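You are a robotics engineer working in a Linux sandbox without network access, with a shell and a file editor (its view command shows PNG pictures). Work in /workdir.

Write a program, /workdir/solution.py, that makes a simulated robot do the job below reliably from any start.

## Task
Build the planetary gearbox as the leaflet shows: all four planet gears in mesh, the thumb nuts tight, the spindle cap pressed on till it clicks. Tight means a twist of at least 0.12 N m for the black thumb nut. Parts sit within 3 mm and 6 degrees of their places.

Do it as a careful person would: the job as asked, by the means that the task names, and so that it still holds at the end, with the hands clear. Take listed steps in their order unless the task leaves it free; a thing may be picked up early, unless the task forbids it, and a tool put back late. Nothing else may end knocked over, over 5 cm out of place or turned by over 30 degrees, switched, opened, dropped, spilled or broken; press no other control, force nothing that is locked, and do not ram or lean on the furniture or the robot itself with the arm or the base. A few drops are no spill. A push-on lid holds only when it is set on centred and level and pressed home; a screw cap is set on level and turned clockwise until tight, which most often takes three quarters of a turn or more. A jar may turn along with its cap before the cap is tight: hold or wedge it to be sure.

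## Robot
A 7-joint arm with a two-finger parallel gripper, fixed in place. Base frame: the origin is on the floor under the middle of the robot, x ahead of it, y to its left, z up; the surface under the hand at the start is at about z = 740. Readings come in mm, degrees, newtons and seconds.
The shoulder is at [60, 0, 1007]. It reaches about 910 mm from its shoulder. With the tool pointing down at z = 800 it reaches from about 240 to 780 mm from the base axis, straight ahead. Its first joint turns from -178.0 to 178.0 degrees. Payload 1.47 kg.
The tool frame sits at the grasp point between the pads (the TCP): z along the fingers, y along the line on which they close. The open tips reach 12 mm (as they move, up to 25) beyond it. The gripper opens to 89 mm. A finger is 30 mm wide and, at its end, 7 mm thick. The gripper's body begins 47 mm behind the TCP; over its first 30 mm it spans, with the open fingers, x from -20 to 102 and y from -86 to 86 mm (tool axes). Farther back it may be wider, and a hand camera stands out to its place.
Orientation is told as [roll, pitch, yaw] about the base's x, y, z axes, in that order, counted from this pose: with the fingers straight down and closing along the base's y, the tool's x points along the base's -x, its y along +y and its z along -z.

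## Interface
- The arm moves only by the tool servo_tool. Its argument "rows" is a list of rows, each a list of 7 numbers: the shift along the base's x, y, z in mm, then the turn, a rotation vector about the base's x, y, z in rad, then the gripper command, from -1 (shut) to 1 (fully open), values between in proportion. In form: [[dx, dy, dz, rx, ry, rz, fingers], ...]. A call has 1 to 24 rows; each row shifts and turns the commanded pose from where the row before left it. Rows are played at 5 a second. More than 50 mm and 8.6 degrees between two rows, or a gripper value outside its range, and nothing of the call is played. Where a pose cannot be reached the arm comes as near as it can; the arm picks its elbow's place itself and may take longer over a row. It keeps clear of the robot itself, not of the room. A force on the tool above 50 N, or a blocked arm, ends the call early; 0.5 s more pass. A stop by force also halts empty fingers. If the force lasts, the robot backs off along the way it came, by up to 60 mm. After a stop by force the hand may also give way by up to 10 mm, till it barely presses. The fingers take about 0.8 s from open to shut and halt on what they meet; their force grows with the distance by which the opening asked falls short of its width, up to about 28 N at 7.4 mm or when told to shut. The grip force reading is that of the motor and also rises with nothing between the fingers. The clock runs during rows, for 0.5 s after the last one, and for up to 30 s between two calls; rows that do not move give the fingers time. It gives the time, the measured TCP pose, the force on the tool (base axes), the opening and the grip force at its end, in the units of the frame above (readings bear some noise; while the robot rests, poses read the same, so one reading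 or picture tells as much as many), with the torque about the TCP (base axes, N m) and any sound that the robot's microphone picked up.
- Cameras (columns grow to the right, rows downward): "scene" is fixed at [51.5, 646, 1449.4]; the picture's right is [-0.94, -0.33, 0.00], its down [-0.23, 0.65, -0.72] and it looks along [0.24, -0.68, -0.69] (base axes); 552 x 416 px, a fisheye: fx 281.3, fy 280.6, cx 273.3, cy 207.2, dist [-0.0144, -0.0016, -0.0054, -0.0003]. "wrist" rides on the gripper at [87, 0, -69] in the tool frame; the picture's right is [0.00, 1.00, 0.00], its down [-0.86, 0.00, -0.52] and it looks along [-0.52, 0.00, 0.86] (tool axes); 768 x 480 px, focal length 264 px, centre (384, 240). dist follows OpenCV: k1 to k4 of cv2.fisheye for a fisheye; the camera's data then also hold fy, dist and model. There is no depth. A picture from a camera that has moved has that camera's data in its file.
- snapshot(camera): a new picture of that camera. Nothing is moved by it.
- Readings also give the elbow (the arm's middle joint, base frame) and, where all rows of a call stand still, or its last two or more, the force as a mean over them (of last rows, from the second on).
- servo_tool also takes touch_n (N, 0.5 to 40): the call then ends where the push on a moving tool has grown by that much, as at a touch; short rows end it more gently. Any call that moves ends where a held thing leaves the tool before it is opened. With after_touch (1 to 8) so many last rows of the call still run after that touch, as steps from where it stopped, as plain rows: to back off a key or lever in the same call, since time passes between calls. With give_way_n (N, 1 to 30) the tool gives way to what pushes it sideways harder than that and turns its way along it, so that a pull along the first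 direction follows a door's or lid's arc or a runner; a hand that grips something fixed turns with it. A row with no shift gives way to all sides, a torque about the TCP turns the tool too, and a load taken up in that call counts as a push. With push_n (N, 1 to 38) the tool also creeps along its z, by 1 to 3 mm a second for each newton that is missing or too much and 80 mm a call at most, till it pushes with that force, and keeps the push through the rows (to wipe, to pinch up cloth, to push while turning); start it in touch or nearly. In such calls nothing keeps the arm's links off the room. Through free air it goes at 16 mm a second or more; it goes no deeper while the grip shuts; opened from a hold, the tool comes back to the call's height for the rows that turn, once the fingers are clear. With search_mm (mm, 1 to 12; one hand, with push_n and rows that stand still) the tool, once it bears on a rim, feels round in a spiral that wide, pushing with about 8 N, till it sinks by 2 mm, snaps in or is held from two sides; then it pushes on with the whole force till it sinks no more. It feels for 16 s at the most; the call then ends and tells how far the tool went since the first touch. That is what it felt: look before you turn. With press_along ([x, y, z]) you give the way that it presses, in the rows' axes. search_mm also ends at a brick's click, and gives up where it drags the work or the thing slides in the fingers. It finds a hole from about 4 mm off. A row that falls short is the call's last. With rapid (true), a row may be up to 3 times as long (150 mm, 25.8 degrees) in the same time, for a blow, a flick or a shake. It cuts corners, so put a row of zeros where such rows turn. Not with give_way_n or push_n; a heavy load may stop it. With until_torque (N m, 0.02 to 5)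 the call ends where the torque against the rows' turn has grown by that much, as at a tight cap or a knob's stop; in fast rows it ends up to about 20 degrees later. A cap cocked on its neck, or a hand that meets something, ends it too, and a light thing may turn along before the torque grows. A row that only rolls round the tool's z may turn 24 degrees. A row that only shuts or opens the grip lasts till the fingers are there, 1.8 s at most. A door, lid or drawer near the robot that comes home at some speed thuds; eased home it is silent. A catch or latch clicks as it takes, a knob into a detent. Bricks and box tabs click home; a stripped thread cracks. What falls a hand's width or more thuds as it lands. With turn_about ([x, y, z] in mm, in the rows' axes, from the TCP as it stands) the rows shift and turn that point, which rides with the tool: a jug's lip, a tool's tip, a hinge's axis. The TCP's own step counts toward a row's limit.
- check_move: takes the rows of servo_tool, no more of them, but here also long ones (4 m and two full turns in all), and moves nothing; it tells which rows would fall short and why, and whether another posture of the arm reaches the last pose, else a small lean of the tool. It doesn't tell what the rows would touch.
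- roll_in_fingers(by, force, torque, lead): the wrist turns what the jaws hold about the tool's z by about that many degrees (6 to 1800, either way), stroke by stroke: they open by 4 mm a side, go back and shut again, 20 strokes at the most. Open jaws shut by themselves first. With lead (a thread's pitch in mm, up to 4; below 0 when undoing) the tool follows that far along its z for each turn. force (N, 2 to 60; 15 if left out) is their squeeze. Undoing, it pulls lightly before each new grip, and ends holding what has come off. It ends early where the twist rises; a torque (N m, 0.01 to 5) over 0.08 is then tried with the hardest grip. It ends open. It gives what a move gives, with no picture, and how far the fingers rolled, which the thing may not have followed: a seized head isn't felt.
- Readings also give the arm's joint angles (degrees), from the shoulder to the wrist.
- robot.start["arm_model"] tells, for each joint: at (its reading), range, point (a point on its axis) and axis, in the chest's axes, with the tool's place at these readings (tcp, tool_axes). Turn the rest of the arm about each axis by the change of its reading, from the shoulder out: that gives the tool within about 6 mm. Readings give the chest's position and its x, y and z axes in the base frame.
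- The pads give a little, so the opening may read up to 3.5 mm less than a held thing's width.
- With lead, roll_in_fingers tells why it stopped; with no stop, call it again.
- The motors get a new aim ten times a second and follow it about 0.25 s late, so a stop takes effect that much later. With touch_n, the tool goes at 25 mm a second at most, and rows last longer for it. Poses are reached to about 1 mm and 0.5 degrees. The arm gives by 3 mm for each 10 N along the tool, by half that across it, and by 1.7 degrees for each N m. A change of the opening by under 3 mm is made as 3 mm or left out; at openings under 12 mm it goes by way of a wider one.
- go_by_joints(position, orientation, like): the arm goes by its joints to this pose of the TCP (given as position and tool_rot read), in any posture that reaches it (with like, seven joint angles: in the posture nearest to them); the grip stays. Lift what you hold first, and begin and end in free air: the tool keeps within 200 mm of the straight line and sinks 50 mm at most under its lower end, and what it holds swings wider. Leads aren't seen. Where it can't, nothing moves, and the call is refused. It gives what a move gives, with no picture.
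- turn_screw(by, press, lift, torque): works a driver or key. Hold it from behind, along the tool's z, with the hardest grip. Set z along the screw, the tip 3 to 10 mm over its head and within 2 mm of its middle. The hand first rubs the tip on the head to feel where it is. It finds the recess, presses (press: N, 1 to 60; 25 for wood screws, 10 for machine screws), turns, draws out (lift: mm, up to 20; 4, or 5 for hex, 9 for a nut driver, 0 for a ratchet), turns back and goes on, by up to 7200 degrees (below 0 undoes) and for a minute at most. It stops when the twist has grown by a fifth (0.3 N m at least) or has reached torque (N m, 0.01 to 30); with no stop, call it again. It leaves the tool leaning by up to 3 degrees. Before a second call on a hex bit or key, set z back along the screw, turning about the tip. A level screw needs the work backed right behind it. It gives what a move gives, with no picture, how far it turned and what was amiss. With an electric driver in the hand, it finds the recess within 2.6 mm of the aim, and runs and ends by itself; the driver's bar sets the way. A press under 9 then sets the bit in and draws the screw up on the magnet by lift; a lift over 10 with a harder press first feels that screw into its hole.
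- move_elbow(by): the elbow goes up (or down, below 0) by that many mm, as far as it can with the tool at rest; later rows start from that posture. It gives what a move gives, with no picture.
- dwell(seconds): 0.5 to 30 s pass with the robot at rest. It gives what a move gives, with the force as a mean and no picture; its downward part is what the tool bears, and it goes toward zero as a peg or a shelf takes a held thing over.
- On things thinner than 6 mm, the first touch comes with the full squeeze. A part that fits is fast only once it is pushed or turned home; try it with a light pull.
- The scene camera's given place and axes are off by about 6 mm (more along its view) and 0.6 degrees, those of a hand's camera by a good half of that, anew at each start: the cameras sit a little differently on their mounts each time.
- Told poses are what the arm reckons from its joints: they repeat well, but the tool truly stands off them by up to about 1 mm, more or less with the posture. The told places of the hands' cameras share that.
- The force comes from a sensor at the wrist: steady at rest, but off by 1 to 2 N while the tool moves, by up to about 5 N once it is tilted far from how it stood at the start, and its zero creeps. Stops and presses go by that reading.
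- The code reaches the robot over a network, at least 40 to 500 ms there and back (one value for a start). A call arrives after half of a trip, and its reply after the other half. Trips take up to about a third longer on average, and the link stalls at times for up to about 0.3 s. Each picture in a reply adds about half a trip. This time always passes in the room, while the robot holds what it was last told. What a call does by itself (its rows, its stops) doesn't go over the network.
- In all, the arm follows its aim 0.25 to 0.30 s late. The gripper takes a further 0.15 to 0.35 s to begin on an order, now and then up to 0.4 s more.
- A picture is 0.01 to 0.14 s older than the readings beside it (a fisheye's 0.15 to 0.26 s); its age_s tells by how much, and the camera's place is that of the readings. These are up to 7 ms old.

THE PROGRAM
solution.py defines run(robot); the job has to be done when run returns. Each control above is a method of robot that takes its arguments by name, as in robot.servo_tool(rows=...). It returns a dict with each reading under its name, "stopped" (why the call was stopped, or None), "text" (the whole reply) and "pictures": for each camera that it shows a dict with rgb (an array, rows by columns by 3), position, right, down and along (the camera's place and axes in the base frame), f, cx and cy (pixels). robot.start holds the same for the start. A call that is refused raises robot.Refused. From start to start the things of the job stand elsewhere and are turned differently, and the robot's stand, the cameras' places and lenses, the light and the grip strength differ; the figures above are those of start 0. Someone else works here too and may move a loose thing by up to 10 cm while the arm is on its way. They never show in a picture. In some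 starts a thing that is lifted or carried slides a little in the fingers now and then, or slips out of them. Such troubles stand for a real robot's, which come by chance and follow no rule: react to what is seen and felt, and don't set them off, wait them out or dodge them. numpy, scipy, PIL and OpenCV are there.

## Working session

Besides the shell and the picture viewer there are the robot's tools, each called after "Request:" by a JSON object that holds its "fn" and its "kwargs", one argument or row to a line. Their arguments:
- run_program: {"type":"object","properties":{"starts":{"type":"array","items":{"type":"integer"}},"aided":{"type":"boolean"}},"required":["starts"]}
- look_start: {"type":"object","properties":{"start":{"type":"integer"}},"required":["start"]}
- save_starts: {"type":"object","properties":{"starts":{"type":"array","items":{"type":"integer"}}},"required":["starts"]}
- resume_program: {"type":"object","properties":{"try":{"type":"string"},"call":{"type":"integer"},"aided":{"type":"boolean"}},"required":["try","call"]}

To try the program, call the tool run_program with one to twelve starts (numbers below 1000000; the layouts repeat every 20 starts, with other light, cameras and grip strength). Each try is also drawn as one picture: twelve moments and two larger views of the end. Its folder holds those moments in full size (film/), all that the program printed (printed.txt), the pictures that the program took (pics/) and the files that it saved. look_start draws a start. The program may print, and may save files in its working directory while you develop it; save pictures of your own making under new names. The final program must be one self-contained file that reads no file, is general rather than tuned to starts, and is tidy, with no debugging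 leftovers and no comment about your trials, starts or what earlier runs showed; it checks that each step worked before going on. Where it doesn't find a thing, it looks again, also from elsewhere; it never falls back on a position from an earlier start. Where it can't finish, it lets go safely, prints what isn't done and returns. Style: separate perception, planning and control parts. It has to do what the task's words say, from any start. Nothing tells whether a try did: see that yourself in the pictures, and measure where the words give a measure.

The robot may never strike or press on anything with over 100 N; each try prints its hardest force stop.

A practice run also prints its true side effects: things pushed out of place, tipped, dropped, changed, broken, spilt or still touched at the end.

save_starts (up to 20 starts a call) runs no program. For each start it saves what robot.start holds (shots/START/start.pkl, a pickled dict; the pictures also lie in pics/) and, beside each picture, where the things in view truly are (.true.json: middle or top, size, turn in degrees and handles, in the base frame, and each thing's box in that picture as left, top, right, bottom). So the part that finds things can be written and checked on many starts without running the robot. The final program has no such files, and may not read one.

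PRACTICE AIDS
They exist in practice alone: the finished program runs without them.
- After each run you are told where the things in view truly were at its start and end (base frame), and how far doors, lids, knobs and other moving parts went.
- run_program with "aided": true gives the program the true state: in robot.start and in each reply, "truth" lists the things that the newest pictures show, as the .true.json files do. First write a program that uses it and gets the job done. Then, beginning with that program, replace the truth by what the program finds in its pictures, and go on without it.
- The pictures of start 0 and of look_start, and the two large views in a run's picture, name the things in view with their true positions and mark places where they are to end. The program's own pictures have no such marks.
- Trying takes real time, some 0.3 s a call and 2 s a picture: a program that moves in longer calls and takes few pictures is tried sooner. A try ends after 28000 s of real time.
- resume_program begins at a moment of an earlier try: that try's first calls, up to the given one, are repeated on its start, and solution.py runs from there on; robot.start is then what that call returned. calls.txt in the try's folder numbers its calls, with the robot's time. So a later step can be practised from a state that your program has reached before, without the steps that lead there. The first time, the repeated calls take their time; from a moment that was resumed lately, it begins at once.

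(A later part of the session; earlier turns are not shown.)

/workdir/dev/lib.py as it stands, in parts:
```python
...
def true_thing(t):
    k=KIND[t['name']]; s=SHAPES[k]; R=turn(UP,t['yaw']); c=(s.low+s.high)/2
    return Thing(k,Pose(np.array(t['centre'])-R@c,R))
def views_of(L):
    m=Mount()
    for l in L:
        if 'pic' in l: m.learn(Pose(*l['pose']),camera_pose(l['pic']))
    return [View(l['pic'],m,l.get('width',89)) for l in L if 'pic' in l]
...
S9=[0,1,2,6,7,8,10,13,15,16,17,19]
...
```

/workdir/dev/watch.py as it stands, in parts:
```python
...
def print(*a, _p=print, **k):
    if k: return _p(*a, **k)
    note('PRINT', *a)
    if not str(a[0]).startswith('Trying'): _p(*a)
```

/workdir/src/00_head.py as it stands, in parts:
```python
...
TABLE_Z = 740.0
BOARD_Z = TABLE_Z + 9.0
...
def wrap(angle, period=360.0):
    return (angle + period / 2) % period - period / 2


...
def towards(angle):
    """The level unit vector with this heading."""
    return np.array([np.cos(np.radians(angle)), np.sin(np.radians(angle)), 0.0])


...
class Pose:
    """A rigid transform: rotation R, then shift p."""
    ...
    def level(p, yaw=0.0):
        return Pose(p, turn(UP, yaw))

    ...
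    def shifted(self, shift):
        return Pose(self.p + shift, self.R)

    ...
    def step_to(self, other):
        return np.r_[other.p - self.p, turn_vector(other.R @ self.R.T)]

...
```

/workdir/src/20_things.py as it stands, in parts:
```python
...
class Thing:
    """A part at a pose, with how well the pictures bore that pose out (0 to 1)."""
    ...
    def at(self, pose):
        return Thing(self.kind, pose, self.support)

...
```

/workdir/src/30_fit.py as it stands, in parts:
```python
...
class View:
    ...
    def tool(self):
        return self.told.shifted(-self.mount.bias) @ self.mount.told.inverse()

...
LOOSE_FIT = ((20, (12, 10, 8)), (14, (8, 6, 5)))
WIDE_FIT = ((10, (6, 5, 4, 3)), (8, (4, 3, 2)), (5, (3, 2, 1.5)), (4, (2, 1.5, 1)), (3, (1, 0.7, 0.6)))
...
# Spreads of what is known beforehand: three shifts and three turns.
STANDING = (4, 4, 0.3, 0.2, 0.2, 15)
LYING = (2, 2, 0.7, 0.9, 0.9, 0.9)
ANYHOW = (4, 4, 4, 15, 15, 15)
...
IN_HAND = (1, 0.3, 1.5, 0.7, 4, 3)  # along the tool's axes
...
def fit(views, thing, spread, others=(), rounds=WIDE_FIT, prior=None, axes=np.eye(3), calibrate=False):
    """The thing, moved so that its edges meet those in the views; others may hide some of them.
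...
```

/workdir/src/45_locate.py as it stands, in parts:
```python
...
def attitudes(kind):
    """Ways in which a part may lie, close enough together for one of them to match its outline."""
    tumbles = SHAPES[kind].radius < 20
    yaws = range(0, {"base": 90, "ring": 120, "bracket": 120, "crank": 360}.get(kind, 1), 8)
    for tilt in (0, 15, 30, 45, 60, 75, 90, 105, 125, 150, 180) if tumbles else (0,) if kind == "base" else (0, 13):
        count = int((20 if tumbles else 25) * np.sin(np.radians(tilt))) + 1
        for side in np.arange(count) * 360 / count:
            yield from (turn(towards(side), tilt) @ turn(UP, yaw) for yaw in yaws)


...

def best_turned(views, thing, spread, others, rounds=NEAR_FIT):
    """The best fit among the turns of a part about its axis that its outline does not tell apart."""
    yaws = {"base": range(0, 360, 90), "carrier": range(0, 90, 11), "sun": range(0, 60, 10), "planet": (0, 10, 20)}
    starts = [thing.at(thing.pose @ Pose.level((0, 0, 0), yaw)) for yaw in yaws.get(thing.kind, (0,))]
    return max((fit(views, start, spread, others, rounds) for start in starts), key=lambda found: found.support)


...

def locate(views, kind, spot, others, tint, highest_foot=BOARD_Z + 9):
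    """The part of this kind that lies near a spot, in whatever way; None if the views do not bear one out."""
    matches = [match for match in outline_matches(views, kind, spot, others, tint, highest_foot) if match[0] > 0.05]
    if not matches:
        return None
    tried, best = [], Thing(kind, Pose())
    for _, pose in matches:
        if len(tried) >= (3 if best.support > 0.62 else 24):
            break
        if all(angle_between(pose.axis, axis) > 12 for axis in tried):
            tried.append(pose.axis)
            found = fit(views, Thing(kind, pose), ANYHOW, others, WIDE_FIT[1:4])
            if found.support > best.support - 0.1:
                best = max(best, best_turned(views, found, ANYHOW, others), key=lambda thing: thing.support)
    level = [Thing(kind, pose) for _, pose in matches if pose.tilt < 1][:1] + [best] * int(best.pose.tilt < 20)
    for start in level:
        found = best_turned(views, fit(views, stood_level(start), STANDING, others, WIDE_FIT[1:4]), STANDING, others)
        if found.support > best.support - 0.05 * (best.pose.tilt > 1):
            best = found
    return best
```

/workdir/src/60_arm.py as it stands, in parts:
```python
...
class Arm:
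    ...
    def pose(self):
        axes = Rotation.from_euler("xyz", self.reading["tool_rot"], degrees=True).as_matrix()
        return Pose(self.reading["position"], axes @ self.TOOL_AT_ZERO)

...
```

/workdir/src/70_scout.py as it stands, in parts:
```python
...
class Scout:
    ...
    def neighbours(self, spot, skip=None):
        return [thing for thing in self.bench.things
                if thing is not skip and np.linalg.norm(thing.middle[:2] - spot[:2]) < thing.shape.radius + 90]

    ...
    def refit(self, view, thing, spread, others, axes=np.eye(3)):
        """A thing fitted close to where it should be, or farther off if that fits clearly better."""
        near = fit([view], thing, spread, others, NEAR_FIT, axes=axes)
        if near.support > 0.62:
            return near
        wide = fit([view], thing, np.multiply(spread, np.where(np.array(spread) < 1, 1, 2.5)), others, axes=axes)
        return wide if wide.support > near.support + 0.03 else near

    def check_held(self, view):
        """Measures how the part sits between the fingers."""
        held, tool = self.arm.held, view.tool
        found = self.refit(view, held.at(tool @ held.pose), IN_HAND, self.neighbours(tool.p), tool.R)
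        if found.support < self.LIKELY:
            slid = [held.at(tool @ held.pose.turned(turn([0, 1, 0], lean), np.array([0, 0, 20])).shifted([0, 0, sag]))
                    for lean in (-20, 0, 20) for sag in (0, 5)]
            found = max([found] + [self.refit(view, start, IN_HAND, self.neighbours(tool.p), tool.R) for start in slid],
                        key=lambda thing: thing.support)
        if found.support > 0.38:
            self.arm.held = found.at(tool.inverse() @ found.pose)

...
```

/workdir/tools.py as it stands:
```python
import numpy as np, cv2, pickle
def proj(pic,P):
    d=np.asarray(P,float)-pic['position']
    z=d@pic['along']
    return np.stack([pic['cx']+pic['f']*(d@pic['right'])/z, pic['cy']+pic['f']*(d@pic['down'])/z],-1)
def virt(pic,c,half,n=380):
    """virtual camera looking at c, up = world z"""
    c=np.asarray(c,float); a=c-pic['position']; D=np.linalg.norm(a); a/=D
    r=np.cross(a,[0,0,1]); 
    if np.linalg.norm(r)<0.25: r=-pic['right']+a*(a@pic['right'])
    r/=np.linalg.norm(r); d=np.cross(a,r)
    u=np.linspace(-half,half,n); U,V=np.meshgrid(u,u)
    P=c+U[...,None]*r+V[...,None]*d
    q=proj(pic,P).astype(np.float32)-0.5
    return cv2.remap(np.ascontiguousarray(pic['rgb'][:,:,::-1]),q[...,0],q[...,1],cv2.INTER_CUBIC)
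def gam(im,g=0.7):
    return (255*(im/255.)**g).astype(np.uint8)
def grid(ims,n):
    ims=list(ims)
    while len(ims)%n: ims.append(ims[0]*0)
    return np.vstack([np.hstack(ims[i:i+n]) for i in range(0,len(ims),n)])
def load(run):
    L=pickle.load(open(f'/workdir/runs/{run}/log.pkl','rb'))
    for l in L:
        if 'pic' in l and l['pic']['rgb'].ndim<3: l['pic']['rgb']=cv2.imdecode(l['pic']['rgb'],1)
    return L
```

```bash
cd /workdir && cat src/60_arm.py src/80_job.py
```

```text
# =============================================================================
# Control
# =============================================================================

class Setback(Exception):
    """A step did not work, but may if it is tried again."""


class Defeat(Exception):
    """The job cannot go on."""


class Arm:
    """Moves the tool and the fingers, and takes pictures."""

    TOOL_AT_ZERO = np.diag([-1.0, 1.0, -1.0])
    STILL = np.zeros(6)

    def __init__(self, robot, linkage, bench):
        self.robot, self.linkage, self.bench = robot, linkage, bench
        self.reading, self.mount = robot.start, Mount()
        self.fingers, self.clicked = 1.0, False
        self.held, self.held_width = None, 0.0  # the part between the fingers, at its pose in the tool's frame

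    @property
    def pose(self):
        axes = Rotation.from_euler("xyz", self.reading["tool_rot"], degrees=True).as_matrix()
        return Pose(self.reading["position"], axes @ self.TOOL_AT_ZERO)

    @property
    def opening(self):
        return self.reading["grip_width"]

    @property
    def stop(self):
        return self.reading.get("stopped") or ""

    def call(self, control, **arguments):
        """Runs a control of the robot; tells whether it ran to its end."""
        try:
            self.reading = getattr(self.robot, control)(**arguments)
        except self.robot.Refused as refusal:
            raise Setback(f"the robot refused a move ({refusal})") from None
        self.clicked |= any(sound in str(self.reading.get("heard")) for sound in ("snap", "click"))
        if self.held and self.opening < self.held_width - 5:
            raise Setback(f"the {self.held.kind} slipped out of the fingers")
        return not self.stop

    def play(self, steps, **options):
        rows = [[*map(float, step), self.fingers] for step in steps]
        return all(self.call("servo_tool", rows=rows[first:first + 24], **options) for first in range(0, len(rows), 24))

    def follow(self, way, stride=45.0, rest=1, **options):
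        """Goes through the waypoints in straight lines; tells whether nothing stopped it."""
        steps = []
        for start, goal in zip([self.pose, *way], way):
            shift, angle = start.gap_to(goal)
            count = int(max(shift / stride, angle / 8.4)) + 1
            if shift > 0.05 or angle > 0.02:
                steps += [start.step_to(goal) / count] * count
        return self.play(steps + [self.STILL] * rest, **options)

    def is_at(self, goal):
        shift, angle = self.pose.gap_to(goal)
        return shift < 5 and angle < 2.5

    def travel(self, goal, opening=None):
        """Goes to a pose by a route over the things on the table, setting the fingers on the way."""
        if opening is not None:
            self.fingers = self.command(opening)
        self.follow(route(self.linkage, self.bench, self.pose, goal, self.opening, self.held), rest=2)
        if not self.is_at(goal):
            self.play([self.STILL] * 3)
            self.regain_posture()
            self.follow(route(self.linkage, self.bench, self.pose, goal, self.opening, self.held), rest=2)
        if not self.is_at(goal):
            raise Setback("the arm did not get where it was sent")

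    def swing_to(self, goal):
        """Goes to a pose high over the table by the joints, into the posture with the elbow up."""
        orientation = Rotation.from_matrix(goal.R @ self.TOOL_AT_ZERO).as_euler("xyz", degrees=True)
        posture = self.linkage.posture(goal)
        self.call("go_by_joints", position=goal.p.tolist(), orientation=orientation.tolist(),
                  **({} if posture is None else {"like": posture.tolist()}))

    def regain_posture(self):
        """Goes up and into the usual posture, with the tool pointing down."""
        high = np.r_[self.linkage.shoulder[:2], TABLE_Z + 340] + 430 * towards(self.linkage.bearing(self.pose.p))
        self.rise(80)
        self.follow([self.linkage.within_reach(Pose(high, self.pose.R))])
        self.swing_to(self.linkage.posed(high, 0))

    def feel(self, goal, force, stride=5.0):
        """Goes slowly towards a pose; tells whether it got there without a touch of that force."""
        return self.follow([goal], stride, touch_n=force)

    def rise(self, height):
        return self.follow([self.linkage.within_reach(self.pose.shifted(height * UP))], 20)

    def lift_clear(self):
        """Rises straight up until the hand, and what it holds, is above everything near."""
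        self.rise(max(self.bench.headroom(self.pose, self.opening, self.held), 5))

    def roll(self, angle, step, advance=0.0, **options):
        """Rolls about the tool's axis (clockwise from behind) in rows of at most `step`, advancing along it."""
        count = int(np.ceil(abs(angle) / step))
        axis = self.pose.axis
        return self.play([np.r_[advance * axis, np.radians(angle) * axis] / count] * count, **options)

    @staticmethod
    def command(opening):
        return float(np.clip(2 * opening / FULL_OPENING - 1, -1, 1))

    def open_to(self, opening):
        self.held, self.fingers = None, self.command(opening)
        self.play([self.STILL] * 2)

    def close_on(self, width):
        """Shuts the fingers; tells whether they met something of about that width."""
        self.open_to(0)
        self.held_width = self.opening
        return -3.5 < self.opening - width < 3

    def look(self):
        picture = self.robot.snapshot(camera="wrist")["pictures"]["wrist"]
        self.mount.learn(self.pose, camera_pose(picture))
        return View(picture, self.mount, self.opening)


# =============================================================================
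# The job: building
# =============================================================================

STEPS = ["bearing", "carrier", "ring", "sun"] + ["planet"] * 4 + ["bracket"] + ["nut"] * 3 + ["crank", "cap"]

# Height of each seat over the table, and how far above its seat a part first meets what it goes onto.
SEAT_HEIGHT = {"bearing": 10, "carrier": 17, "ring": 10, "sun": 23, "planet": 23, "bracket": 48.8, "nut": 56.4,
               "crank": 58, "cap": 66}
ENTRY = {"bearing": 66, "carrier": 59, "ring": 52.4, "sun": 53, "planet": 18.2, "bracket": 16.2, "nut": 6,
         "crank": 7, "cap": 10}
TOOTH_HEIGHT = 14.0


def seats(bench, kind):
    """The poses in which the next part of this kind is in its place."""
    base = bench.base.pose
    spot, yaw, count = base([0, 0, SEAT_HEIGHT[kind]]), 0.0, len(bench.fitted(kind))

    def turned(part):
        return wrap(bench.fitted(part)[0].pose.yaw - base.yaw, PERIOD[part])

    if kind == "sun":
        yaw = wrap(4 * turned("carrier"), 30)
    elif kind == "planet":
        by_ring, by_sun = 15 - 2 * turned("carrier"), 15 + 2 * turned("carrier") - turned("sun")
        spot, yaw = bench.fitted("carrier")[0].pose(PINS[count] + 6 * UP), by_ring + wrap(by_sun - by_ring, 30) / 2
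    elif kind == "nut":
        spot = base(STUDS[count] + SEAT_HEIGHT[kind] * UP)
    elif kind == "crank":
        yaw = turned("sun")
    return [Pose.level(spot, base.yaw + yaw + extra) for extra in range(0, 360, PERIOD[kind] or 15)]


class Builder:
    """Puts the parts on the base one after another."""

    ATTEMPTS = 8
    SEATED = 2.0  # a part that stops less than this above its seat is home
    STROKE = 145.0  # the wrist turns a nut from this angle to its negative
    TIGHT = 0.2  # N m

    def __init__(self, robot):
        self.bench, self.linkage = Bench(), Linkage(robot.start)
        self.arm = Arm(robot, self.linkage, self.bench)
        self.planner = Planner(self.linkage, self.bench)
        self.scout = Scout(self.arm, self.planner, self.bench)
        self.steps = list(STEPS)
        self.missing = []  # (kind, where it was lost)

    def build(self):
        self.persist(self.scout.survey)
        self.persist(self.scout.find_base)
        self.persist(self.take_stock)
        while self.steps:
            self.planner.failed = []
            self.persist(lambda: self.install(self.steps[0]))
            self.steps.pop(0)

    def persist(self, step):
        """Runs a step until it works."""
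        for _ in range(self.ATTEMPTS):
            try:
                self.tidy_up()
                return step()
            except Setback as setback:
                reason = str(setback)
                print(f"Trying again: {reason}.")
        raise Defeat(reason)

    def take_stock(self):
        known = [thing.kind for thing in self.bench.loose]
        self.scout.take_stock([kind for index, kind in enumerate(STEPS) if STEPS[:index].count(kind) >= known.count(kind)])

    def tidy_up(self):
        """Empties the hand and finds again the parts that were lost."""
        held = self.arm.held
        if held and self.arm.opening < self.arm.held_width - 5:
            self.missing.append((held.kind, (self.arm.pose @ held.pose).p))
            self.arm.held = None
            self.arm.lift_clear()
        elif held:
            self.arm.lift_clear()
            self.set_down()
        while self.missing:
            self.bench.loose.append(self.scout.find(*self.missing[0]))
            self.missing.pop(0)

    def install(self, kind):
        """Takes a part to its place, first setting it upright or handier where no grip serves both ends."""
        for _ in range(4):
            part, grip, direct = self.choose(kind)
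            self.take(part, grip)
            seat = self.seat_for_held() if direct else None
            if seat is not None:
                return self.fasten_nut(seat) if kind == "nut" else self.put_on(seat)
            self.set_down()
            self.tidy_up()
        raise Setback(f"the {kind} could not be brought into a grip that fits it")

    def choose(self, kind):
        """(part, grip, whether that grip also seats it) for the easiest part of a kind."""
        parts = sorted((thing for thing in self.bench.loose if thing.kind == kind), key=lambda thing: thing.pose.tilt)
        for part in parts:
            grip = self.planner.direct_grip(part, seats(self.bench, kind), ENTRY[kind] + 20)
            if grip:
                return part, grip, True
        for part in parts:
            grip = self.planner.restaging_grip(part)
            if grip:
                return part, grip, False
        self.forget(parts[0])
        raise Setback(f"the hand cannot get at the {kind}")

    def forget(self, part):
        self.bench.loose.remove(part)
        self.missing.append((part.kind, part.middle))

    def take(self, part, grip):
        """Picks a part up, after a look from just above it."""
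        arm, tool = self.arm, part.pose @ grip.pose
        arm.travel(self.linkage.within_reach(tool.shifted(-60 * tool.axis)), grip.opening)
        spread = STANDING if part.pose.tilt < 1 else LYING
        seen = self.scout.refit(arm.look(), part, spread, self.scout.neighbours(part.middle, part))
        if seen.support < 0.4:
            self.planner.failed.append(tool)
            self.forget(part)
            raise Setback(f"the {part.kind} is no longer where it was")
        tool = seen.pose @ grip.pose
        arm.follow([tool.shifted(-25 * tool.axis)], 20)
        arm.feel(tool, 5)
        if arm.pose.gap_to(tool)[0] > 3.5 or not arm.close_on(grip.width):
            self.planner.failed.append(tool)
            arm.open_to(grip.opening)
            arm.follow([self.linkage.within_reach(arm.pose.shifted(-50 * tool.axis))], 20)
            for thing in sorted(self.bench.loose, key=lambda thing: np.linalg.norm(thing.middle - part.middle))[:1]:
                self.forget(thing)
            raise Setback(f"the fingers did not get round the {part.kind}")
        self.bench.loose.remove(part)
        arm.held = seen.at(arm.pose.inverse() @ seen.pose)
        arm.held.pose.p[1] -= (arm.held.pose @ grip.pose).p[1]
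        arm.lift_clear()
        self.scout.check_held(arm.look())

    def grip_on_held(self):
        return Grip(self.arm.held.pose.inverse(), self.arm.held_width, 0)

    def set_down(self):
        """Puts the held part on a free spot of a board."""
        arm, grip = self.arm, self.grip_on_held()
        part = arm.held.at(arm.pose @ arm.held.pose)
        pose = self.planner.resting(part, grip, self.planner.free_spots(part))[1]
        if pose is None:
            pose = self.planner.as_held(part, grip)
        tool = pose @ grip.pose
        arm.travel(tool.shifted(20 * UP))
        arm.feel(tool.shifted(-UP), 4, 3)
        arm.open_to(grip.opening)
        self.missing.append((part.kind, part.at(pose).middle))
        arm.follow([self.linkage.within_reach(arm.pose.shifted(-30 * tool.axis + 5 * UP))], 15)

    def seat_for_held(self):
        """The seat that suits the part as it really sits in the fingers, or None."""
        kind = self.arm.held.kind
        if angle_between(self.arm.held.pose.axis, -UP) > 20:
            return None
        return self.planner.seating(self.grip_on_held(), seats(self.bench, kind), ENTRY[kind] + 20, {})[1]

    def tool_for(self, pose):
        return pose @ self.arm.held.pose.inverse()

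    def aim(self, seat):
        """Holds the part over its seat, measures both anew and gives the seat as it now is."""
        arm = self.arm
        for _ in range(3):
            tool = self.tool_for(seat)
            arm.travel(self.linkage.within_reach(tool.shifted(self.bench.headroom(tool, arm.opening, arm.held) * UP)))
            view, before = arm.look(), arm.held.pose
            self.scout.check_held(view)
            if not self.scout.check_built(view):
                self.scout.find_base_again()
            elif before.gap_to(arm.held.pose)[1] < 4 and before.gap_to(arm.held.pose)[0] < 3:
                return min(seats(self.bench, arm.held.kind), key=lambda pose: pose.gap_to(seat)[1])
            if self.seat_for_held() is None:
                break
            seat = min(seats(self.bench, arm.held.kind), key=lambda pose: pose.gap_to(seat)[1])
        raise Setback(f"the {arm.held.kind} could not be lined up with its place")

    def height_over(self, seat):
        return (self.arm.pose @ self.arm.held.pose).p[2] - seat.p[2]

    def lower(self, pose, start, force, stride=3.0):
        """Lowers the held part from `start` over a pose until it touches; tells how far over the pose it stopped."""
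        tool = self.tool_for(pose)
        self.arm.follow([tool.shifted(start * UP)], 10, rest=2)
        self.arm.feel(tool.shifted(-4 * UP), force, stride)
        return self.height_over(pose)

    def work_in(self, seat, left):
        """Frees a part that has stopped short of its seat by setting it down again a little turned or aside."""
        kind = self.arm.held.kind
        turns = [np.r_[0, 0, 0, 0, 0, np.radians(angle)] for angle in (5, -5, 10, -10)]
        shifts = [np.r_[radius * towards(angle), 0, 0, 0] for radius in (0.8, 1.5) for angle in (0, 180, 60, 240, 120, 300)]
        while left > self.SEATED:
            if kind == "planet" and abs(left - TOOTH_HEIGHT) < 2.2:
                nudges = turns
            elif left > ENTRY[kind] - 2:
                nudges = shifts if kind == "crank" else shifts[6:]
            else:
                nudges = []
            stuck = left
            for nudge in [np.zeros(6), *nudges]:
                left = self.lower(seat.nudged(nudge), left + 1.5, 8 if nudge.any() else 13, 2.0)
                if left < max(stuck - 2, self.SEATED):
                    break
            else:
                break
        return left

    def insert(self, seat):
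        """Lowers the held part onto its seat, and gives that seat."""
        kind = self.arm.held.kind
        for attempt in range(3):
            seat = self.aim(seat)
            left = self.lower(seat, ENTRY[kind] + 4, 6)
            if attempt or left < ENTRY[kind] - 2 or kind == "crank":
                left = self.work_in(seat, left)
            if left > self.SEATED and attempt == 2:
                self.arm.play([self.arm.STILL] * 3, push_n=10, search_mm=3, press_along=[0, 0, -1])
                self.arm.feel(self.arm.pose.shifted(-(self.height_over(seat) + 3) * UP), 8, 3)
                left = self.height_over(seat)
            if left < self.SEATED:
                return seat
            self.arm.lift_clear()
        raise Setback(f"the {kind} did not go down onto its seat")

    def put_on(self, seat):
        kind = self.arm.held.kind
        seat = self.press_cap(seat) if kind == "cap" else self.insert(seat)
        if kind == "crank":
            seat = self.set_crank(seat)
        self.let_go(kind, seat)

    def set_crank(self, seat):
        """Turns the seated crank to where the leaflet shows it."""
        shown = Pose.level(seat.p, self.bench.base.pose.yaw)
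        angle = wrap(shown.yaw - (self.arm.pose @ self.arm.held.pose).yaw)
        if abs(angle) > 1.5:
            self.arm.follow([self.arm.pose.turned(turn(UP, angle * share), seat.p) for share in np.linspace(0.2, 1, 5)],
                            touch_n=8)
        return shown

    def press_cap(self, seat):
        """Presses the cap onto the spindle until it clicks."""
        arm = self.arm
        arm.clicked = False
        for force in (15, 22, 30):
            seat = self.aim(seat)
            if self.lower(seat, ENTRY["cap"] + 4, 6) < ENTRY["cap"] - 1.5 and not arm.clicked:
                arm.feel(self.tool_for(seat).shifted(-(3 + 0.3 * force) * UP), force, 2.0)
            if arm.clicked:
                return seat
            arm.lift_clear()
        raise Setback("the cap did not click")

    def let_go(self, kind, seat):
        """Leaves a part on its seat and checks that it stays there."""
        arm, part = self.arm, Thing(kind, seat)
        arm.open_to(arm.opening + 7)
        self.bench.built.append(part)
        arm.rise(max(self.bench.headroom(arm.pose, arm.opening), TABLE_Z + 125 - arm.pose.p[2]))
        view = arm.look()
        self.scout.check_built(view)
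        part = self.bench.built.pop()
        seen = self.scout.refit(view, part, SEATED, self.bench.built)
        if seen.support < 0.4 or not in_place(seen, part):
            seen = self.scout.inspect(kind, part.middle)
        if seen and not in_place(seen, part):
            self.bench.loose.append(seen)
            raise Setback(f"the {kind} does not sit in its place")
        self.bench.built.append(part)

    def fasten_nut(self, seat):
        """Sets the held nut on its stud, runs it down stroke by stroke and tightens it."""
        arm = self.arm
        seat = self.aim(min(seats(self.bench, "nut"),
                            key=lambda pose: abs(self.linkage.attitude(self.tool_for(pose))[1] - self.STROKE + 8)))
        left = self.lower(seat, ENTRY["nut"] + 4, 5, 2.0)
        if abs(left - ENTRY["nut"]) > 3.5:
            raise Setback("the nut did not land on its stud")
        start, width = arm.pose.shifted(-1.2 * UP), arm.held_width
        arm.follow([start] + [start.turned(turn(UP, -angle), seat.p).shifted(-angle / 360 * UP)
                              for angle in np.arange(8, 2 * self.STROKE - 15, 8)], until_torque=0.1)
        arm.open_to(width + 9)
        try:
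            self.run_down(seat, width)
        except Setback:
            arm.open_to(width + 9)
            arm.rise(40)
            self.missing.append(("nut", seat.p))
            raise
        self.let_go("nut", seat)

    def run_down(self, seat, width):
        arm, sweep = self.arm, 2 * self.STROKE
        grip_height = 8.5 + tip_depth(width)
        for stroke in range(1, 13):
            left = max(5.5 - stroke * sweep / 360, 0)
            arm.roll(self.linkage.attitude(arm.pose)[1] - self.STROKE, 23.5)
            arm.follow([self.linkage.posed(seat.p + (left + grip_height) * UP, self.STROKE)])
            if not arm.close_on(width):
                raise Setback("the nut came off its stud")
            if not arm.roll(sweep, 23.5 if left > 1.5 else 12, sweep / 360, until_torque=0.06) and left < 2 and self.tighten():
                return
            arm.open_to(width + 9)
        raise Setback("the nut did not get tight")

    def tighten(self):
        """Turns the gripped nut on slowly, pressing down so that the base stays put; tells whether it got tight."""
        arm = self.arm
        room = min(40, self.linkage.attitude(arm.pose)[1] + self.STROKE + 12)
        arm.follow([arm.pose.shifted(-3 * UP)], 1.5)
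        tight = not arm.roll(room, 1.5, until_torque=self.TIGHT) and "torque" in arm.stop
        arm.follow([arm.pose.shifted(0.5 * UP)])
        return tight

    def withdraw(self):
        """Sets down what the hand still holds and takes the arm away."""
        try:
            if self.arm.held and self.arm.opening > self.arm.held_width - 5:
                self.arm.lift_clear()
                self.set_down()
            self.arm.held = None
            self.arm.regain_posture()
        except Setback as setback:
            print(f"The arm could not withdraw: {setback}.")


def in_place(seen, part):
    return np.linalg.norm(seen.middle - part.middle) < 2.7 and seen.pose.tilt < 6


def run(robot):
    builder = Builder(robot)
    try:
        builder.build()
        print("The gearbox is built.")
    except Defeat as defeat:
        print(f"Stopped: {defeat}. Not fitted: {', '.join(builder.steps)}.")
    builder.withdraw()
```

```bash
cd /workdir && cat dev/lib.py dev/trace.py dev/watch.py dev/exp5.py dev/show.sh build.py; cat tmp/t9.py
```

```text
import sys,glob,time,json; sys.path.insert(0,'/workdir')
from tools import *
for _f in sorted(glob.glob('/workdir/src/*.py')): exec(compile(open(_f).read(),_f,'exec'))
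np.set_printoptions(precision=2,suppress=True,linewidth=170)
KIND={'gearbox base':'base','thrust bearing':'bearing','planet carrier':'carrier','ring gear':'ring','sun gear':'sun','planet gear':'planet','top bracket':'bracket','black thumb nut':'nut','gearbox crank':'crank','spindle cap':'cap'}
def true_thing(t):
    k=KIND[t['name']]; s=SHAPES[k]; R=turn(UP,t['yaw']); c=(s.low+s.high)/2
    return Thing(k,Pose(np.array(t['centre'])-R@c,R))
def views_of(L):
    m=Mount()
    for l in L:
        if 'pic' in l: m.learn(Pose(*l['pose']),camera_pose(l['pic']))
    return [View(l['pic'],m,l.get('width',89)) for l in L if 'pic' in l]
def overlay(view,things,n=380,others=(),zoom=1.25,focus=None):
    U=[]
    for t in things:
        P=t.pose(list(t.shape.edges(t.pose.inverse()(view.camera.p)))[0]); k=view.shows(P)
        for o in [*things,*others]: k&=~o.hides(P,view.camera.p)
        U.append(view.pixels(P[k]))
    uv=np.vstack([view.pixels(t.pose(t.shape.corners)) for t in (focus or things)]); lo=uv.min(0); hi=uv.max(0); c=(lo+hi)/2; h=(hi-lo).max()/2*zoom; sc=n/2/h
    A=np.array([[sc,0,n/2-sc*c[0]],[0,sc,n/2-sc*c[1]]])
    im=gam(cv2.warpAffine(view.rgb[:,:,::-1],A,(n,n),flags=cv2.INTER_CUBIC))
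    for u in np.vstack(U)@A[:,:2].T+A[:,2]: cv2.circle(im,tuple((u*16).astype(int)),10,(255,255,0),-1,cv2.LINE_AA,4)
    return im
def label(im,s): cv2.putText(im,s,(3,14),0,0.45,(0,0,0),3); cv2.putText(im,s,(3,14),0,0.45,(255,255,255),1); return im
S9=[0,1,2,6,7,8,10,13,15,16,17,19]
def data(s,run='009'):
    """log, calibrated views, truth dicts"""
    L=load(f'{run}_start{s}'); V=views_of(L); th={}
    for l in L:
        for t in l['truth']: th[(t['name'],tuple(t['centre']))]=t
    T=list(th.values()); b=true_thing([t for t in T if t['name']=='gearbox base'][0])
    W=V[3:6]+sorted(V[6:],key=lambda v:np.linalg.norm(v.tool.p-b.middle))[:3]
    r=fit(V[3:6],b,STANDING,calibrate=True); r=fit(W,r,STANDING,calibrate=True,prior=b.pose); r=fit(W,r,STANDING,calibrate=True,rounds=NEAR_FIT,prior=b.pose)
    if 'V' in sys.argv[0]: print(s,round(r.support,2),b.pose.step_to(r.pose)[:3],V[0].mount.error.p,np.degrees(turn_vector(V[0].mount.error.R)),[int(np.linalg.norm((v.tool.p-b.middle)[:2])) for v in W])
    return L,V,T
def poly(t): return Pose.level(t['centre'],t['yaw'])(np.c_[rectangle(*t['size'][:2]),np.zeros(4)])[:,:2]
# ---- dev instrumentation ----
import pickle as _pk, time as _tm, traceback as _tb
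np.set_printoptions(precision=2, suppress=True, linewidth=200)
_LOG = open('log.txt', 'w'); _PICS = []; _STATE = {'n': 0, 't': 0.0}
def note(*a):
    print(f"[{_STATE['t']:.0f}s #{_STATE['n']}]", *[round(float(x), 2) if isinstance(x, (float, np.floating)) else x for x in a], file=_LOG, flush=True)
def _ps(p): return f"p{np.round(p.p,2)} yaw{p.yaw:.1f} tilt{p.tilt:.1f}"
Thing.__repr__ = lambda s: f"<{s.kind} {_ps(s.pose)} s{s.support:.2f}>"
class _Traced:
    def __init__(s, robot):
        s._r = robot; s.start = robot.start; s.Refused = robot.Refused; s.truth = robot.start.get('truth')
    def __getattr__(s, name):
        def call(**kw):
            r = getattr(s._r, name)(**kw); _STATE['n'] += 1
            if 'time' in r: _STATE['t'] = r['time']
            if r.get('truth'): s.truth = r['truth']
            opts = {k: (np.round(v, 2).tolist() if isinstance(v, (list, float)) else v) for k, v in kw.items() if k != 'rows'}
            if 'rows' in kw: opts['n'] = len(kw['rows']); opts['d'] = np.round(np.sum(kw['rows'], 0)[:3], 1).tolist()
            if name == 'snapshot':
                pic = dict(r['pictures'][kw['camera']]); pic['rgb'] = cv2.imencode('.png', pic['rgb'])[1]
                _PICS.append(dict(pic=pic, pose=_STATE.get('pose'), width=_STATE.get('w'), truth=r.get('truth'), n=_STATE['n']))
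                note('  snap', len(_PICS) - 1)
            elif 'position' in r:
                _STATE['pose'] = (np.array(r['position']), Rotation.from_euler('xyz', r['tool_rot'], degrees=True).as_matrix() @ np.diag([-1., 1, -1])); _STATE['w'] = r['grip_width']
                extra = [l for l in r['text'].splitlines() if l.split(':')[0].strip() not in r and 'joints allow' not in l and not l.startswith('truth')]
                note('  ', name, opts, '->', r['position'], r['tool_rot'], 'F', r.get('mean force') or r['ft_force'], 'T', r['torque'], 'w', r['grip_width'], r['grip_force'], 'q', np.round(r['joint angles']).astype(int).tolist(),
                     {k: v for k, v in r.items() if k not in ('stopped', 'text', 'time', 'position', 'tool_rot', 'ft_force', 'mean force', 'torque', 'grip_width', 'grip_force', 'joint angles', 'elbow', 'pictures', 'truth', 'chest position', 'chest axes') and 'joints allow' not in k} or '', str(r['stopped'] or '')[:110], ' | '.join(extra)[:400])
            else: note('  ', name, r['text'][:300])
            return r
        return call
_run = run
def run(robot):
    try: _run(_Traced(robot))
    except Exception:
        note(_tb.format_exc()); print('CRASH', _tb.format_exc()[-200:])
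    finally: _pk.dump(_PICS, open('log.pkl', 'wb'))
# ---- dev: log the key methods ----
def _fmt(x):
    if isinstance(x, Pose): return _ps(x)
    if isinstance(x, Grip): return f"<grip w{x.width:.0f} c{x.cost:.1f} lean{angle_between(x.pose.axis,-UP):.0f} p{np.round(x.pose.p,1)}>"
    if isinstance(x, View): return 'view'
    if isinstance(x, (tuple, list)): return '(' + ', '.join(_fmt(y) for y in x) + ')'
    if isinstance(x, (float, np.floating)): return f"{x:.1f}"
    return str(x)
def _watch(cls, name, args=True, before=False, after=None):
    f = getattr(cls, name)
    def g(s, *a, **k):
        if before: note('>>', name, _fmt(a) if args else '')
        t0 = _tm.process_time(); r = f(s, *a, **k)
        if not before or r is not None or after: note('==', name, _fmt(a) if args and not before else '', '' if r is None and after else '-> ' + _fmt(r), after(s) if after else '', f'cpu{_tm.process_time()-t0:.1f}')
        return r
    setattr(cls, name, g)
def _truth(s, kinds=None):
    T = s.arm.robot.truth or []
    return 'TRUTH ' + '; '.join(f"{KIND[t['name']]} {t['centre']} y{t['yaw']:.0f} t{t.get('tilt',0)}" for t in T if t['name'] in KIND and (kinds is None or KIND[t['name']] in kinds) and (not s.bench.built or np.linalg.norm(np.array(t['centre'][:2]) - s.bench.base.pose.p[:2]) < 80))
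def _held(s):
    h = s.arm.held; return f"p{np.round(h.pose.p,1)} axis{np.round(np.degrees(h.pose.axis[:2]),1)} yaw{heading(h.pose.R[:,0]):.1f} s{h.support:.2f}"
_watch(Scout, 'inspect'); _watch(Scout, 'find', before=True)
_watch(Scout, 'draw_overview', after=lambda s: (np.round([b.mean(0) for b in s.bench.boards]).tolist(), None if s.bench.leaflet is None else len(s.bench.leaflet)))
_watch(Scout, 'find_base', after=lambda s: (s.bench.base, s.arm.mount.error.p, np.degrees(turn_vector(s.arm.mount.error.R))))
_watch(Scout, 'check_held', False, after=_held)
_watch(Scout, 'check_built', False, after=lambda s: [(t.kind, np.round(t.pose.p[:2], 1).tolist(), round(float(wrap(t.pose.yaw - (s.bench.base.pose.yaw if t.kind != 'base' else 0), PERIOD[t.kind])), 1), round(float(t.support), 2)) for t in s.bench.built if t.kind in ('base', 'carrier', 'sun')])
_refit = Scout.refit
def _r(s, view, thing, spread, *a):
    r = _refit(s, view, thing, spread, *a)
    if spread in (STANDING, LYING, SEATED): st = thing.pose.step_to(r.pose); note('== seen', thing.kind, np.round(st[:3], 1), np.round(np.degrees(st[3:]), 1), f's{r.support:.2f}')
    return r
Scout.refit = _r
_watch(Builder, 'choose'); _watch(Builder, 'lower', False); _watch(Builder, 'set_down', before=True); _watch(Builder, 'tighten')
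_watch(Builder, 'let_go', False, after=lambda s: _truth(s, ('base', s.bench.built[-1].kind)) if s.arm.robot.truth else '')
_watch(Planner, 'resting', False) if 0 else None
_init = Setback.__init__
def _sb(s, *a): _init(s, *a); note('!! SETBACK', *a)
Setback.__init__ = _sb
def print(*a, _p=print, **k):
    if k: return _p(*a, **k)
    note('PRINT', *a)
    if not str(a[0]).startswith('Trying'): _p(*a)
def run(robot):
    b = Builder(robot)
    try:
        b.persist(b.scout.survey); b.persist(b.scout.find_base); b.persist(b.take_stock)
        keep = b.bench.built
        for part in [t for t in b.bench.loose if t.pose.tilt > 10]:
            kind = part.kind; spot = part.middle
            def step():
                part = max([t for t in b.bench.loose if t.kind == kind], key=lambda t: t.pose.tilt)
                if part.pose.tilt < 10: return
                st = [Pose.level(b.bench.base.pose([24, 0, 90]), y) for y in range(0, 360, 30)]
                g = b.planner.direct_grip(part, st, 30); d = bool(g)
                g = g or b.planner.restaging_grip(part); note('== plan', part, _fmt(g), d)
                if not g: raise Defeat('no grip')
                b.take(part, g); b.set_down(); b.tidy_up()
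            b.persist(step)
        print('tilts', [round(float(t.pose.tilt)) for t in b.bench.loose])
    except Defeat as e: print('DEFEAT', e)
    b.withdraw()
#!/bin/bash
# show.sh run [from to]: the log without free moves
grep -v "snap\|go_by_joints" /workdir/runs/$1/log.txt | awk '!(/servo_tool \{.n.:/ && !/stopped/ && /d.: \[/ && !/d.: \[0.0, 0.0, 0.0\]/)' | sed -e "s/ q \[[^]]*\]//" -e "s/servo_tool //" -e "s/stopped in row \([0-9]*\): the force on the tool changed by as much as was asked.*/TOUCH r\1/" -e "s/'//g" -e 's/  */ /g' -e "s/{stopped in row \([0-9]*\): .the force on the tool changed.*/TOUCH/" | cut -c1-${W:-260}
"""python build.py [dev files...]  -> solution.py"""
import glob,sys
src=''.join(open(f).read() for f in sorted(glob.glob('/workdir/src/*.py')))
for f in sys.argv[1:]: src+='\n\n'+open(f'/workdir/dev/{f}.py').read()
open('/workdir/solution.py','w').write(src); compile(src,'solution.py','exec'); print(len(src.splitlines()),'lines')
exec(open('/workdir/dev/lib.py').read())
def test(V,pair,b,tag):
    tint=table_tint(V[:3]); r=locate(pair,'base',b.middle+[5,-5,0],[],tint)
    print(tag,tint,round(r.support,2),b.pose.step_to(r.pose)[:3],round(wrap(r.pose.yaw-b.pose.yaw),1),round(r.pose.tilt,1),end=' | ')
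    return r
L=load('011_start27'); V=views_of(L); b=true_thing([t for l in L for t in l['truth'] if t['name']=='gearbox base'][0]); test(V,V[3:5],b,27); print()
for s in S9:
    L=load(f'009_start{s}'); V=views_of(L); b=true_thing([t for l in L for t in l['truth'] if t['name']=='gearbox base'][0])
    W=sorted(V[6:],key=lambda v:np.linalg.norm(v.tool.p-b.middle))[:2]
    base=test(V,[V[4],W[0]],b,s); views=V[3:6]+W
    base = base.at(Pose.level([*base.pose.p[:2], TABLE_Z], base.pose.yaw))
    for rounds in (LOOSE_FIT, WIDE_FIT, NEAR_FIT):
        level = Pose.level([*base.pose.p[:2], TABLE_Z], base.pose.yaw)
        base = fit(views, base, STANDING, rounds=rounds, prior=level, calibrate=True)
    base=best_turned(views,base,STANDING,()); m=V[0].mount
    print(round(base.support,2),b.pose.step_to(base.pose)[:3],round(wrap(base.pose.yaw-b.pose.yaw),1),m.error.p,np.degrees(turn_vector(m.error.R)))
```

```bash
cd /workdir && python - <<'E'
import re
p='src/45_locate.py'; s=open(p).read()
s=s.replace('''def locate(views, kind, spot, others, tint, highest_foot=BOARD_Z + 9):
    """The part of this kind that lies near a spot, in whatever way; None if the views do not bear one out."""
''','''def locate_base(views, spot, others):
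    """The base near a spot; its edges tell it from its shadow better than its colour does."""
    starts = [Thing("base", Pose.level([*spot[:2], TABLE_Z], yaw)) for yaw in range(0, 90, 10)]
    found = max((fit(views, start, ROUGH, others, LOOSE_FIT + WIDE_FIT[:3]) for start in starts),
                key=lambda thing: thing.support)
    return best_turned(views, found, STANDING, others, WIDE_FIT[1:])


def locate(views, kind, spot, others, tint, highest_foot):
    """The part of this kind that lies near a spot, in whatever way; None if the views do not bear one out."""
    if kind == "base":
        return locate_base(views, spot, others)
''')
s=s.replace('''{"base": 90, "ring": 120, "bracket": 120, "crank": 360}.get(kind, 1), 8)
    for tilt in (0, 15, 30, 45, 60, 75, 90, 105, 125, 150, 180) if tumbles else (0,) if kind == "base" else (0, 13):''','''{"ring": 120, "bracket": 120, "crank": 360}.get(kind, 1), 8)
    for tilt in (0, 15, 30, 45, 60, 75, 90, 105, 125, 150, 180) if tumbles else (0, 13):''')
open(p,'w').write(s)
p='src/30_fit.py'; s=open(p).read()
s=s.replace("STANDING = (4,","ROUGH = (10, 10, 1.5, 0.4, 0.4, 15)\nSTANDING = (4,")
open(p,'w').write(s)
E
cat > tmp/t9.py <<'E'
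exec(open('/workdir/dev/lib.py').read())
def test(V,pair,b,tag):
    for off in ([0,0,0],[6,-6,0],[-9,4,0]):
        t0=time.process_time(); r=locate_base(pair,b.middle+off,[])
        print(tag,round(r.support,2),b.pose.step_to(r.pose)[:3].round(1),round(wrap(r.pose.yaw-b.pose.yaw),1),round(time.process_time()-t0,1),end=' | ')
    print()
L=load('011_start27'); V=views_of(L); b=true_thing([t for l in L for t in l['truth'] if t['name']=='gearbox base'][0]); test(V,V[3:5],b,27)
for s in S9:
    L=load(f'009_start{s}'); V=views_of(L); b=true_thing([t for l in L for t in l['truth'] if t['name']=='gearbox base'][0])
    W=sorted(V[6:],key=lambda v:np.linalg.norm(v.tool.p-b.middle))[:2]
    test(V,[V[4],W[0]],b,s)
E
python tmp/t9.py
```

```text
27 0.65 [3.6 2.5 3.9] -0.5 1.4 | 27 0.65 [3.6 2.5 3.9] -0.5 1.3 | 27 0.34 [-2.3  3.1  3.7] -0.4 1.4 | 
0 0.66 [-2.3  3.7  1.2] 0.4 1.3 | 0 0.66 [-2.2  3.8  1.3] 0.4 1.3 | 0 0.66 [-2.2  3.8  1.3] 0.4 1.3 | 
1 0.78 [-2.4 -1.9  0.1] 0.0 1.4 | 1 0.78 [-2.5 -1.9  0. ] 0.0 1.4 | 1 0.78 [-2.4 -1.9  0.1] 0.0 1.5 | 
2 0.68 [ 5.   1.7 -1.7] 0.3 1.4 | 2 0.68 [ 5.   1.7 -1.7] 0.3 1.4 | 2 0.67 [ 5.1  1.7 -1.9] 0.3 1.4 | 
6 0.75 [-0.2  2.   2.4] 0.1 1.4 | 6 0.75 [-0.2  2.   2.4] 0.1 1.4 | 6 0.75 [-0.2  2.   2.4] 0.1 1.4 | 
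7 0.73 [-2.2 -0.1  1. ] 0.7 1.4 | 7 0.73 [-2.2 -0.1  0.9] 0.7 1.4 | 7 0.73 [-2.2 -0.1  0.9] 0.7 1.4 | 
8 0.68 [0.2 1.4 6. ] -0.5 1.3 | 8 0.68 [0.2 1.4 6. ] -0.5 1.3 | 8 0.68 [0.2 1.4 6. ] -0.5 1.4 | 
10 0.76 [ 1.9 -3.2  0.7] 0.6 1.4 | 10 0.76 [ 1.9 -3.2  0.7] 0.6 1.4 | 10 0.41 [-0.7 -1.7 -1.6] 0.3 1.4 | 
13 0.67 [-0.  -1.4  1.1] 0.2 1.5 | 13 0.67 [-0.  -1.4  1.1] 0.2 1.4 | 13 0.67 [-0.  -1.4  1.1] 0.2 1.4 | 
15 0.58 [-1.6  1.2 -6. ] 0.1 1.4 | 15 0.58 [-1.6  1.2 -6. ] 0.1 1.4 | 15 0.58 [-1.6  1.2 -6. ] 0.1 1.5 | 
16 0.7 [-2.9 -4.6 -2.1] -0.1 1.4 | 16 0.7 [-2.9 -4.6 -2.1] -0.1 1.4 | 16 0.7 [-2.9 -4.6 -2.1] -0.1 1.4 | 
17 0.7 [-1.9  2.2  2.3] -0.1 1.5 | 17 0.7 [-1.9  2.2  2.3] -0.1 1.4 | 17 0.7 [-2.   2.2  2.3] -0.1 1.5 | 
19 0.74 [ 5.3 -0.1  4.4] -0.6 1.3 | 19 0.74 [ 5.3 -0.1  4.4] -0.6 1.3 | 19 0.74 [ 5.3 -0.1  4.4] -0.6 1.3 | 
```

```bash
cd /workdir && python - <<'E'
p='src/45_locate.py'; s=open(p).read()
a=s.index('def locate_base'); b=s.index('def locate(views')
s=s[:a]+'''def locate_base(views, spot, others):
    """The base near a spot; its edges tell it from its shadow better than its colour does."""
    starts = [Thing("base", Pose.level([*spot[:2], TABLE_Z], yaw)) for yaw in range(0, 90, 10)]
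    found = best_of(fit(views, start, ROUGH, others, LOOSE_FIT + WIDE_FIT[:3]) for start in starts)
    starts = [found] + [found.at(found.pose.shifted(7 * towards(side))) for side in range(0, 360, 60)]
    found = best_of(fit(views, start, ROUGH, others) for start in starts)
    return best_turned(views, found, STANDING, others, WIDE_FIT[1:])


'''+s[b:]
s=s.replace('''    return max((fit(views, start, spread, others, rounds) for start in starts), key=lambda found: found.support)''','''    return best_of(fit(views, start, spread, others, rounds) for start in starts)''')
s=s.replace('''max(best, best_turned(views, found, ANYHOW, others), key=lambda thing: thing.support)''','''best_of([best, best_turned(views, found, ANYHOW, others)])''')
s=s.replace('''def best_turned(''','''def best_of(things):
    return max(things, key=lambda thing: thing.support)


def best_turned(''')
open(p,'w').write(s)
p='src/70_scout.py'; s=open(p).read()
s=s.replace('''            found = max([found] + [self.refit(view, start, IN_HAND, self.neighbours(tool.p), tool.R) for start in slid],
                        key=lambda thing: thing.support)''','''            found = best_of([found] + [self.refit(view, start, IN_HAND, self.neighbours(tool.p), tool.R) for start in slid])''')
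open(p,'w').write(s)
E
python tmp/t9.py | cut -c1-130; python build.py exp5 watch trace
```

```text
27 0.65 [3.6 2.5 3.9] -0.5 2.1 | 27 0.65 [3.6 2.5 3.9] -0.5 2.0 | 27 0.65 [3.6 2.5 3.9] -0.5 2.0 | 
0 0.66 [-2.2  3.9  1.4] 0.3 1.9 | 0 0.66 [-2.2  3.9  1.4] 0.3 2.0 | 0 0.66 [-2.2  3.9  1.4] 0.3 2.0 | 
1 0.78 [-2.3 -1.9  0.3] -0.0 2.1 | 1 0.78 [-2.4 -1.9  0.3] -0.0 2.2 | 1 0.78 [-2.3 -1.9  0.3] -0.0 2.2 | 
2 0.68 [ 5.   1.7 -1.7] 0.3 2.2 | 2 0.68 [ 5.   1.7 -1.7] 0.3 2.2 | 2 0.68 [ 5.   1.7 -1.7] 0.3 2.2 | 
6 0.75 [-0.2  2.   2.4] 0.1 2.2 | 6 0.75 [-0.2  2.   2.4] 0.1 2.1 | 6 0.75 [-0.2  2.   2.4] 0.1 2.2 | 
7 0.73 [-2.1 -0.1  1.1] 0.6 2.1 | 7 0.73 [-2.1 -0.1  1.1] 0.6 2.2 | 7 0.73 [-2.1 -0.1  1.1] 0.6 2.3 | 
8 0.68 [0.2 1.4 6.1] -0.5 2.2 | 8 0.68 [0.2 1.4 6.1] -0.5 2.1 | 8 0.68 [0.2 1.4 6.1] -0.5 2.1 | 
10 0.76 [ 2.  -3.2  0.9] 0.6 2.1 | 10 0.76 [ 2.  -3.2  0.9] 0.6 2.0 | 10 0.76 [ 2.  -3.2  0.9] 0.6 2.1 | 
13 0.67 [ 0.1 -1.4  1.4] 0.2 2.1 | 13 0.67 [ 0.1 -1.4  1.4] 0.2 2.1 | 13 0.67 [ 0.1 -1.4  1.4] 0.2 2.1 | 
15 0.58 [-1.6  1.2 -6.1] 0.1 2.2 | 15 0.58 [-1.6  1.2 -6.1] 0.1 2.3 | 15 0.58 [-1.6  1.2 -6.1] 0.1 2.2 | 
16 0.7 [-2.8 -4.6 -1.9] -0.1 2.2 | 16 0.7 [-2.8 -4.6 -1.9] -0.1 2.3 | 16 0.7 [-2.8 -4.6 -1.9] -0.1 2.3 | 
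17 0.71 [-1.8  2.3  2.4] -0.2 2.2 | 17 0.71 [-1.9  2.3  2.4] -0.2 2.2 | 17 0.71 [-1.9  2.3  2.4] -0.2 2.2 | 
19 0.75 [ 5.5 -0.1  4.8] -0.6 1.9 | 19 0.75 [ 5.5 -0.   4.8] -0.6 2.0 | 19 0.75 [ 5.5 -0.1  4.8] -0.6 2.0 | 
1980 lines
```

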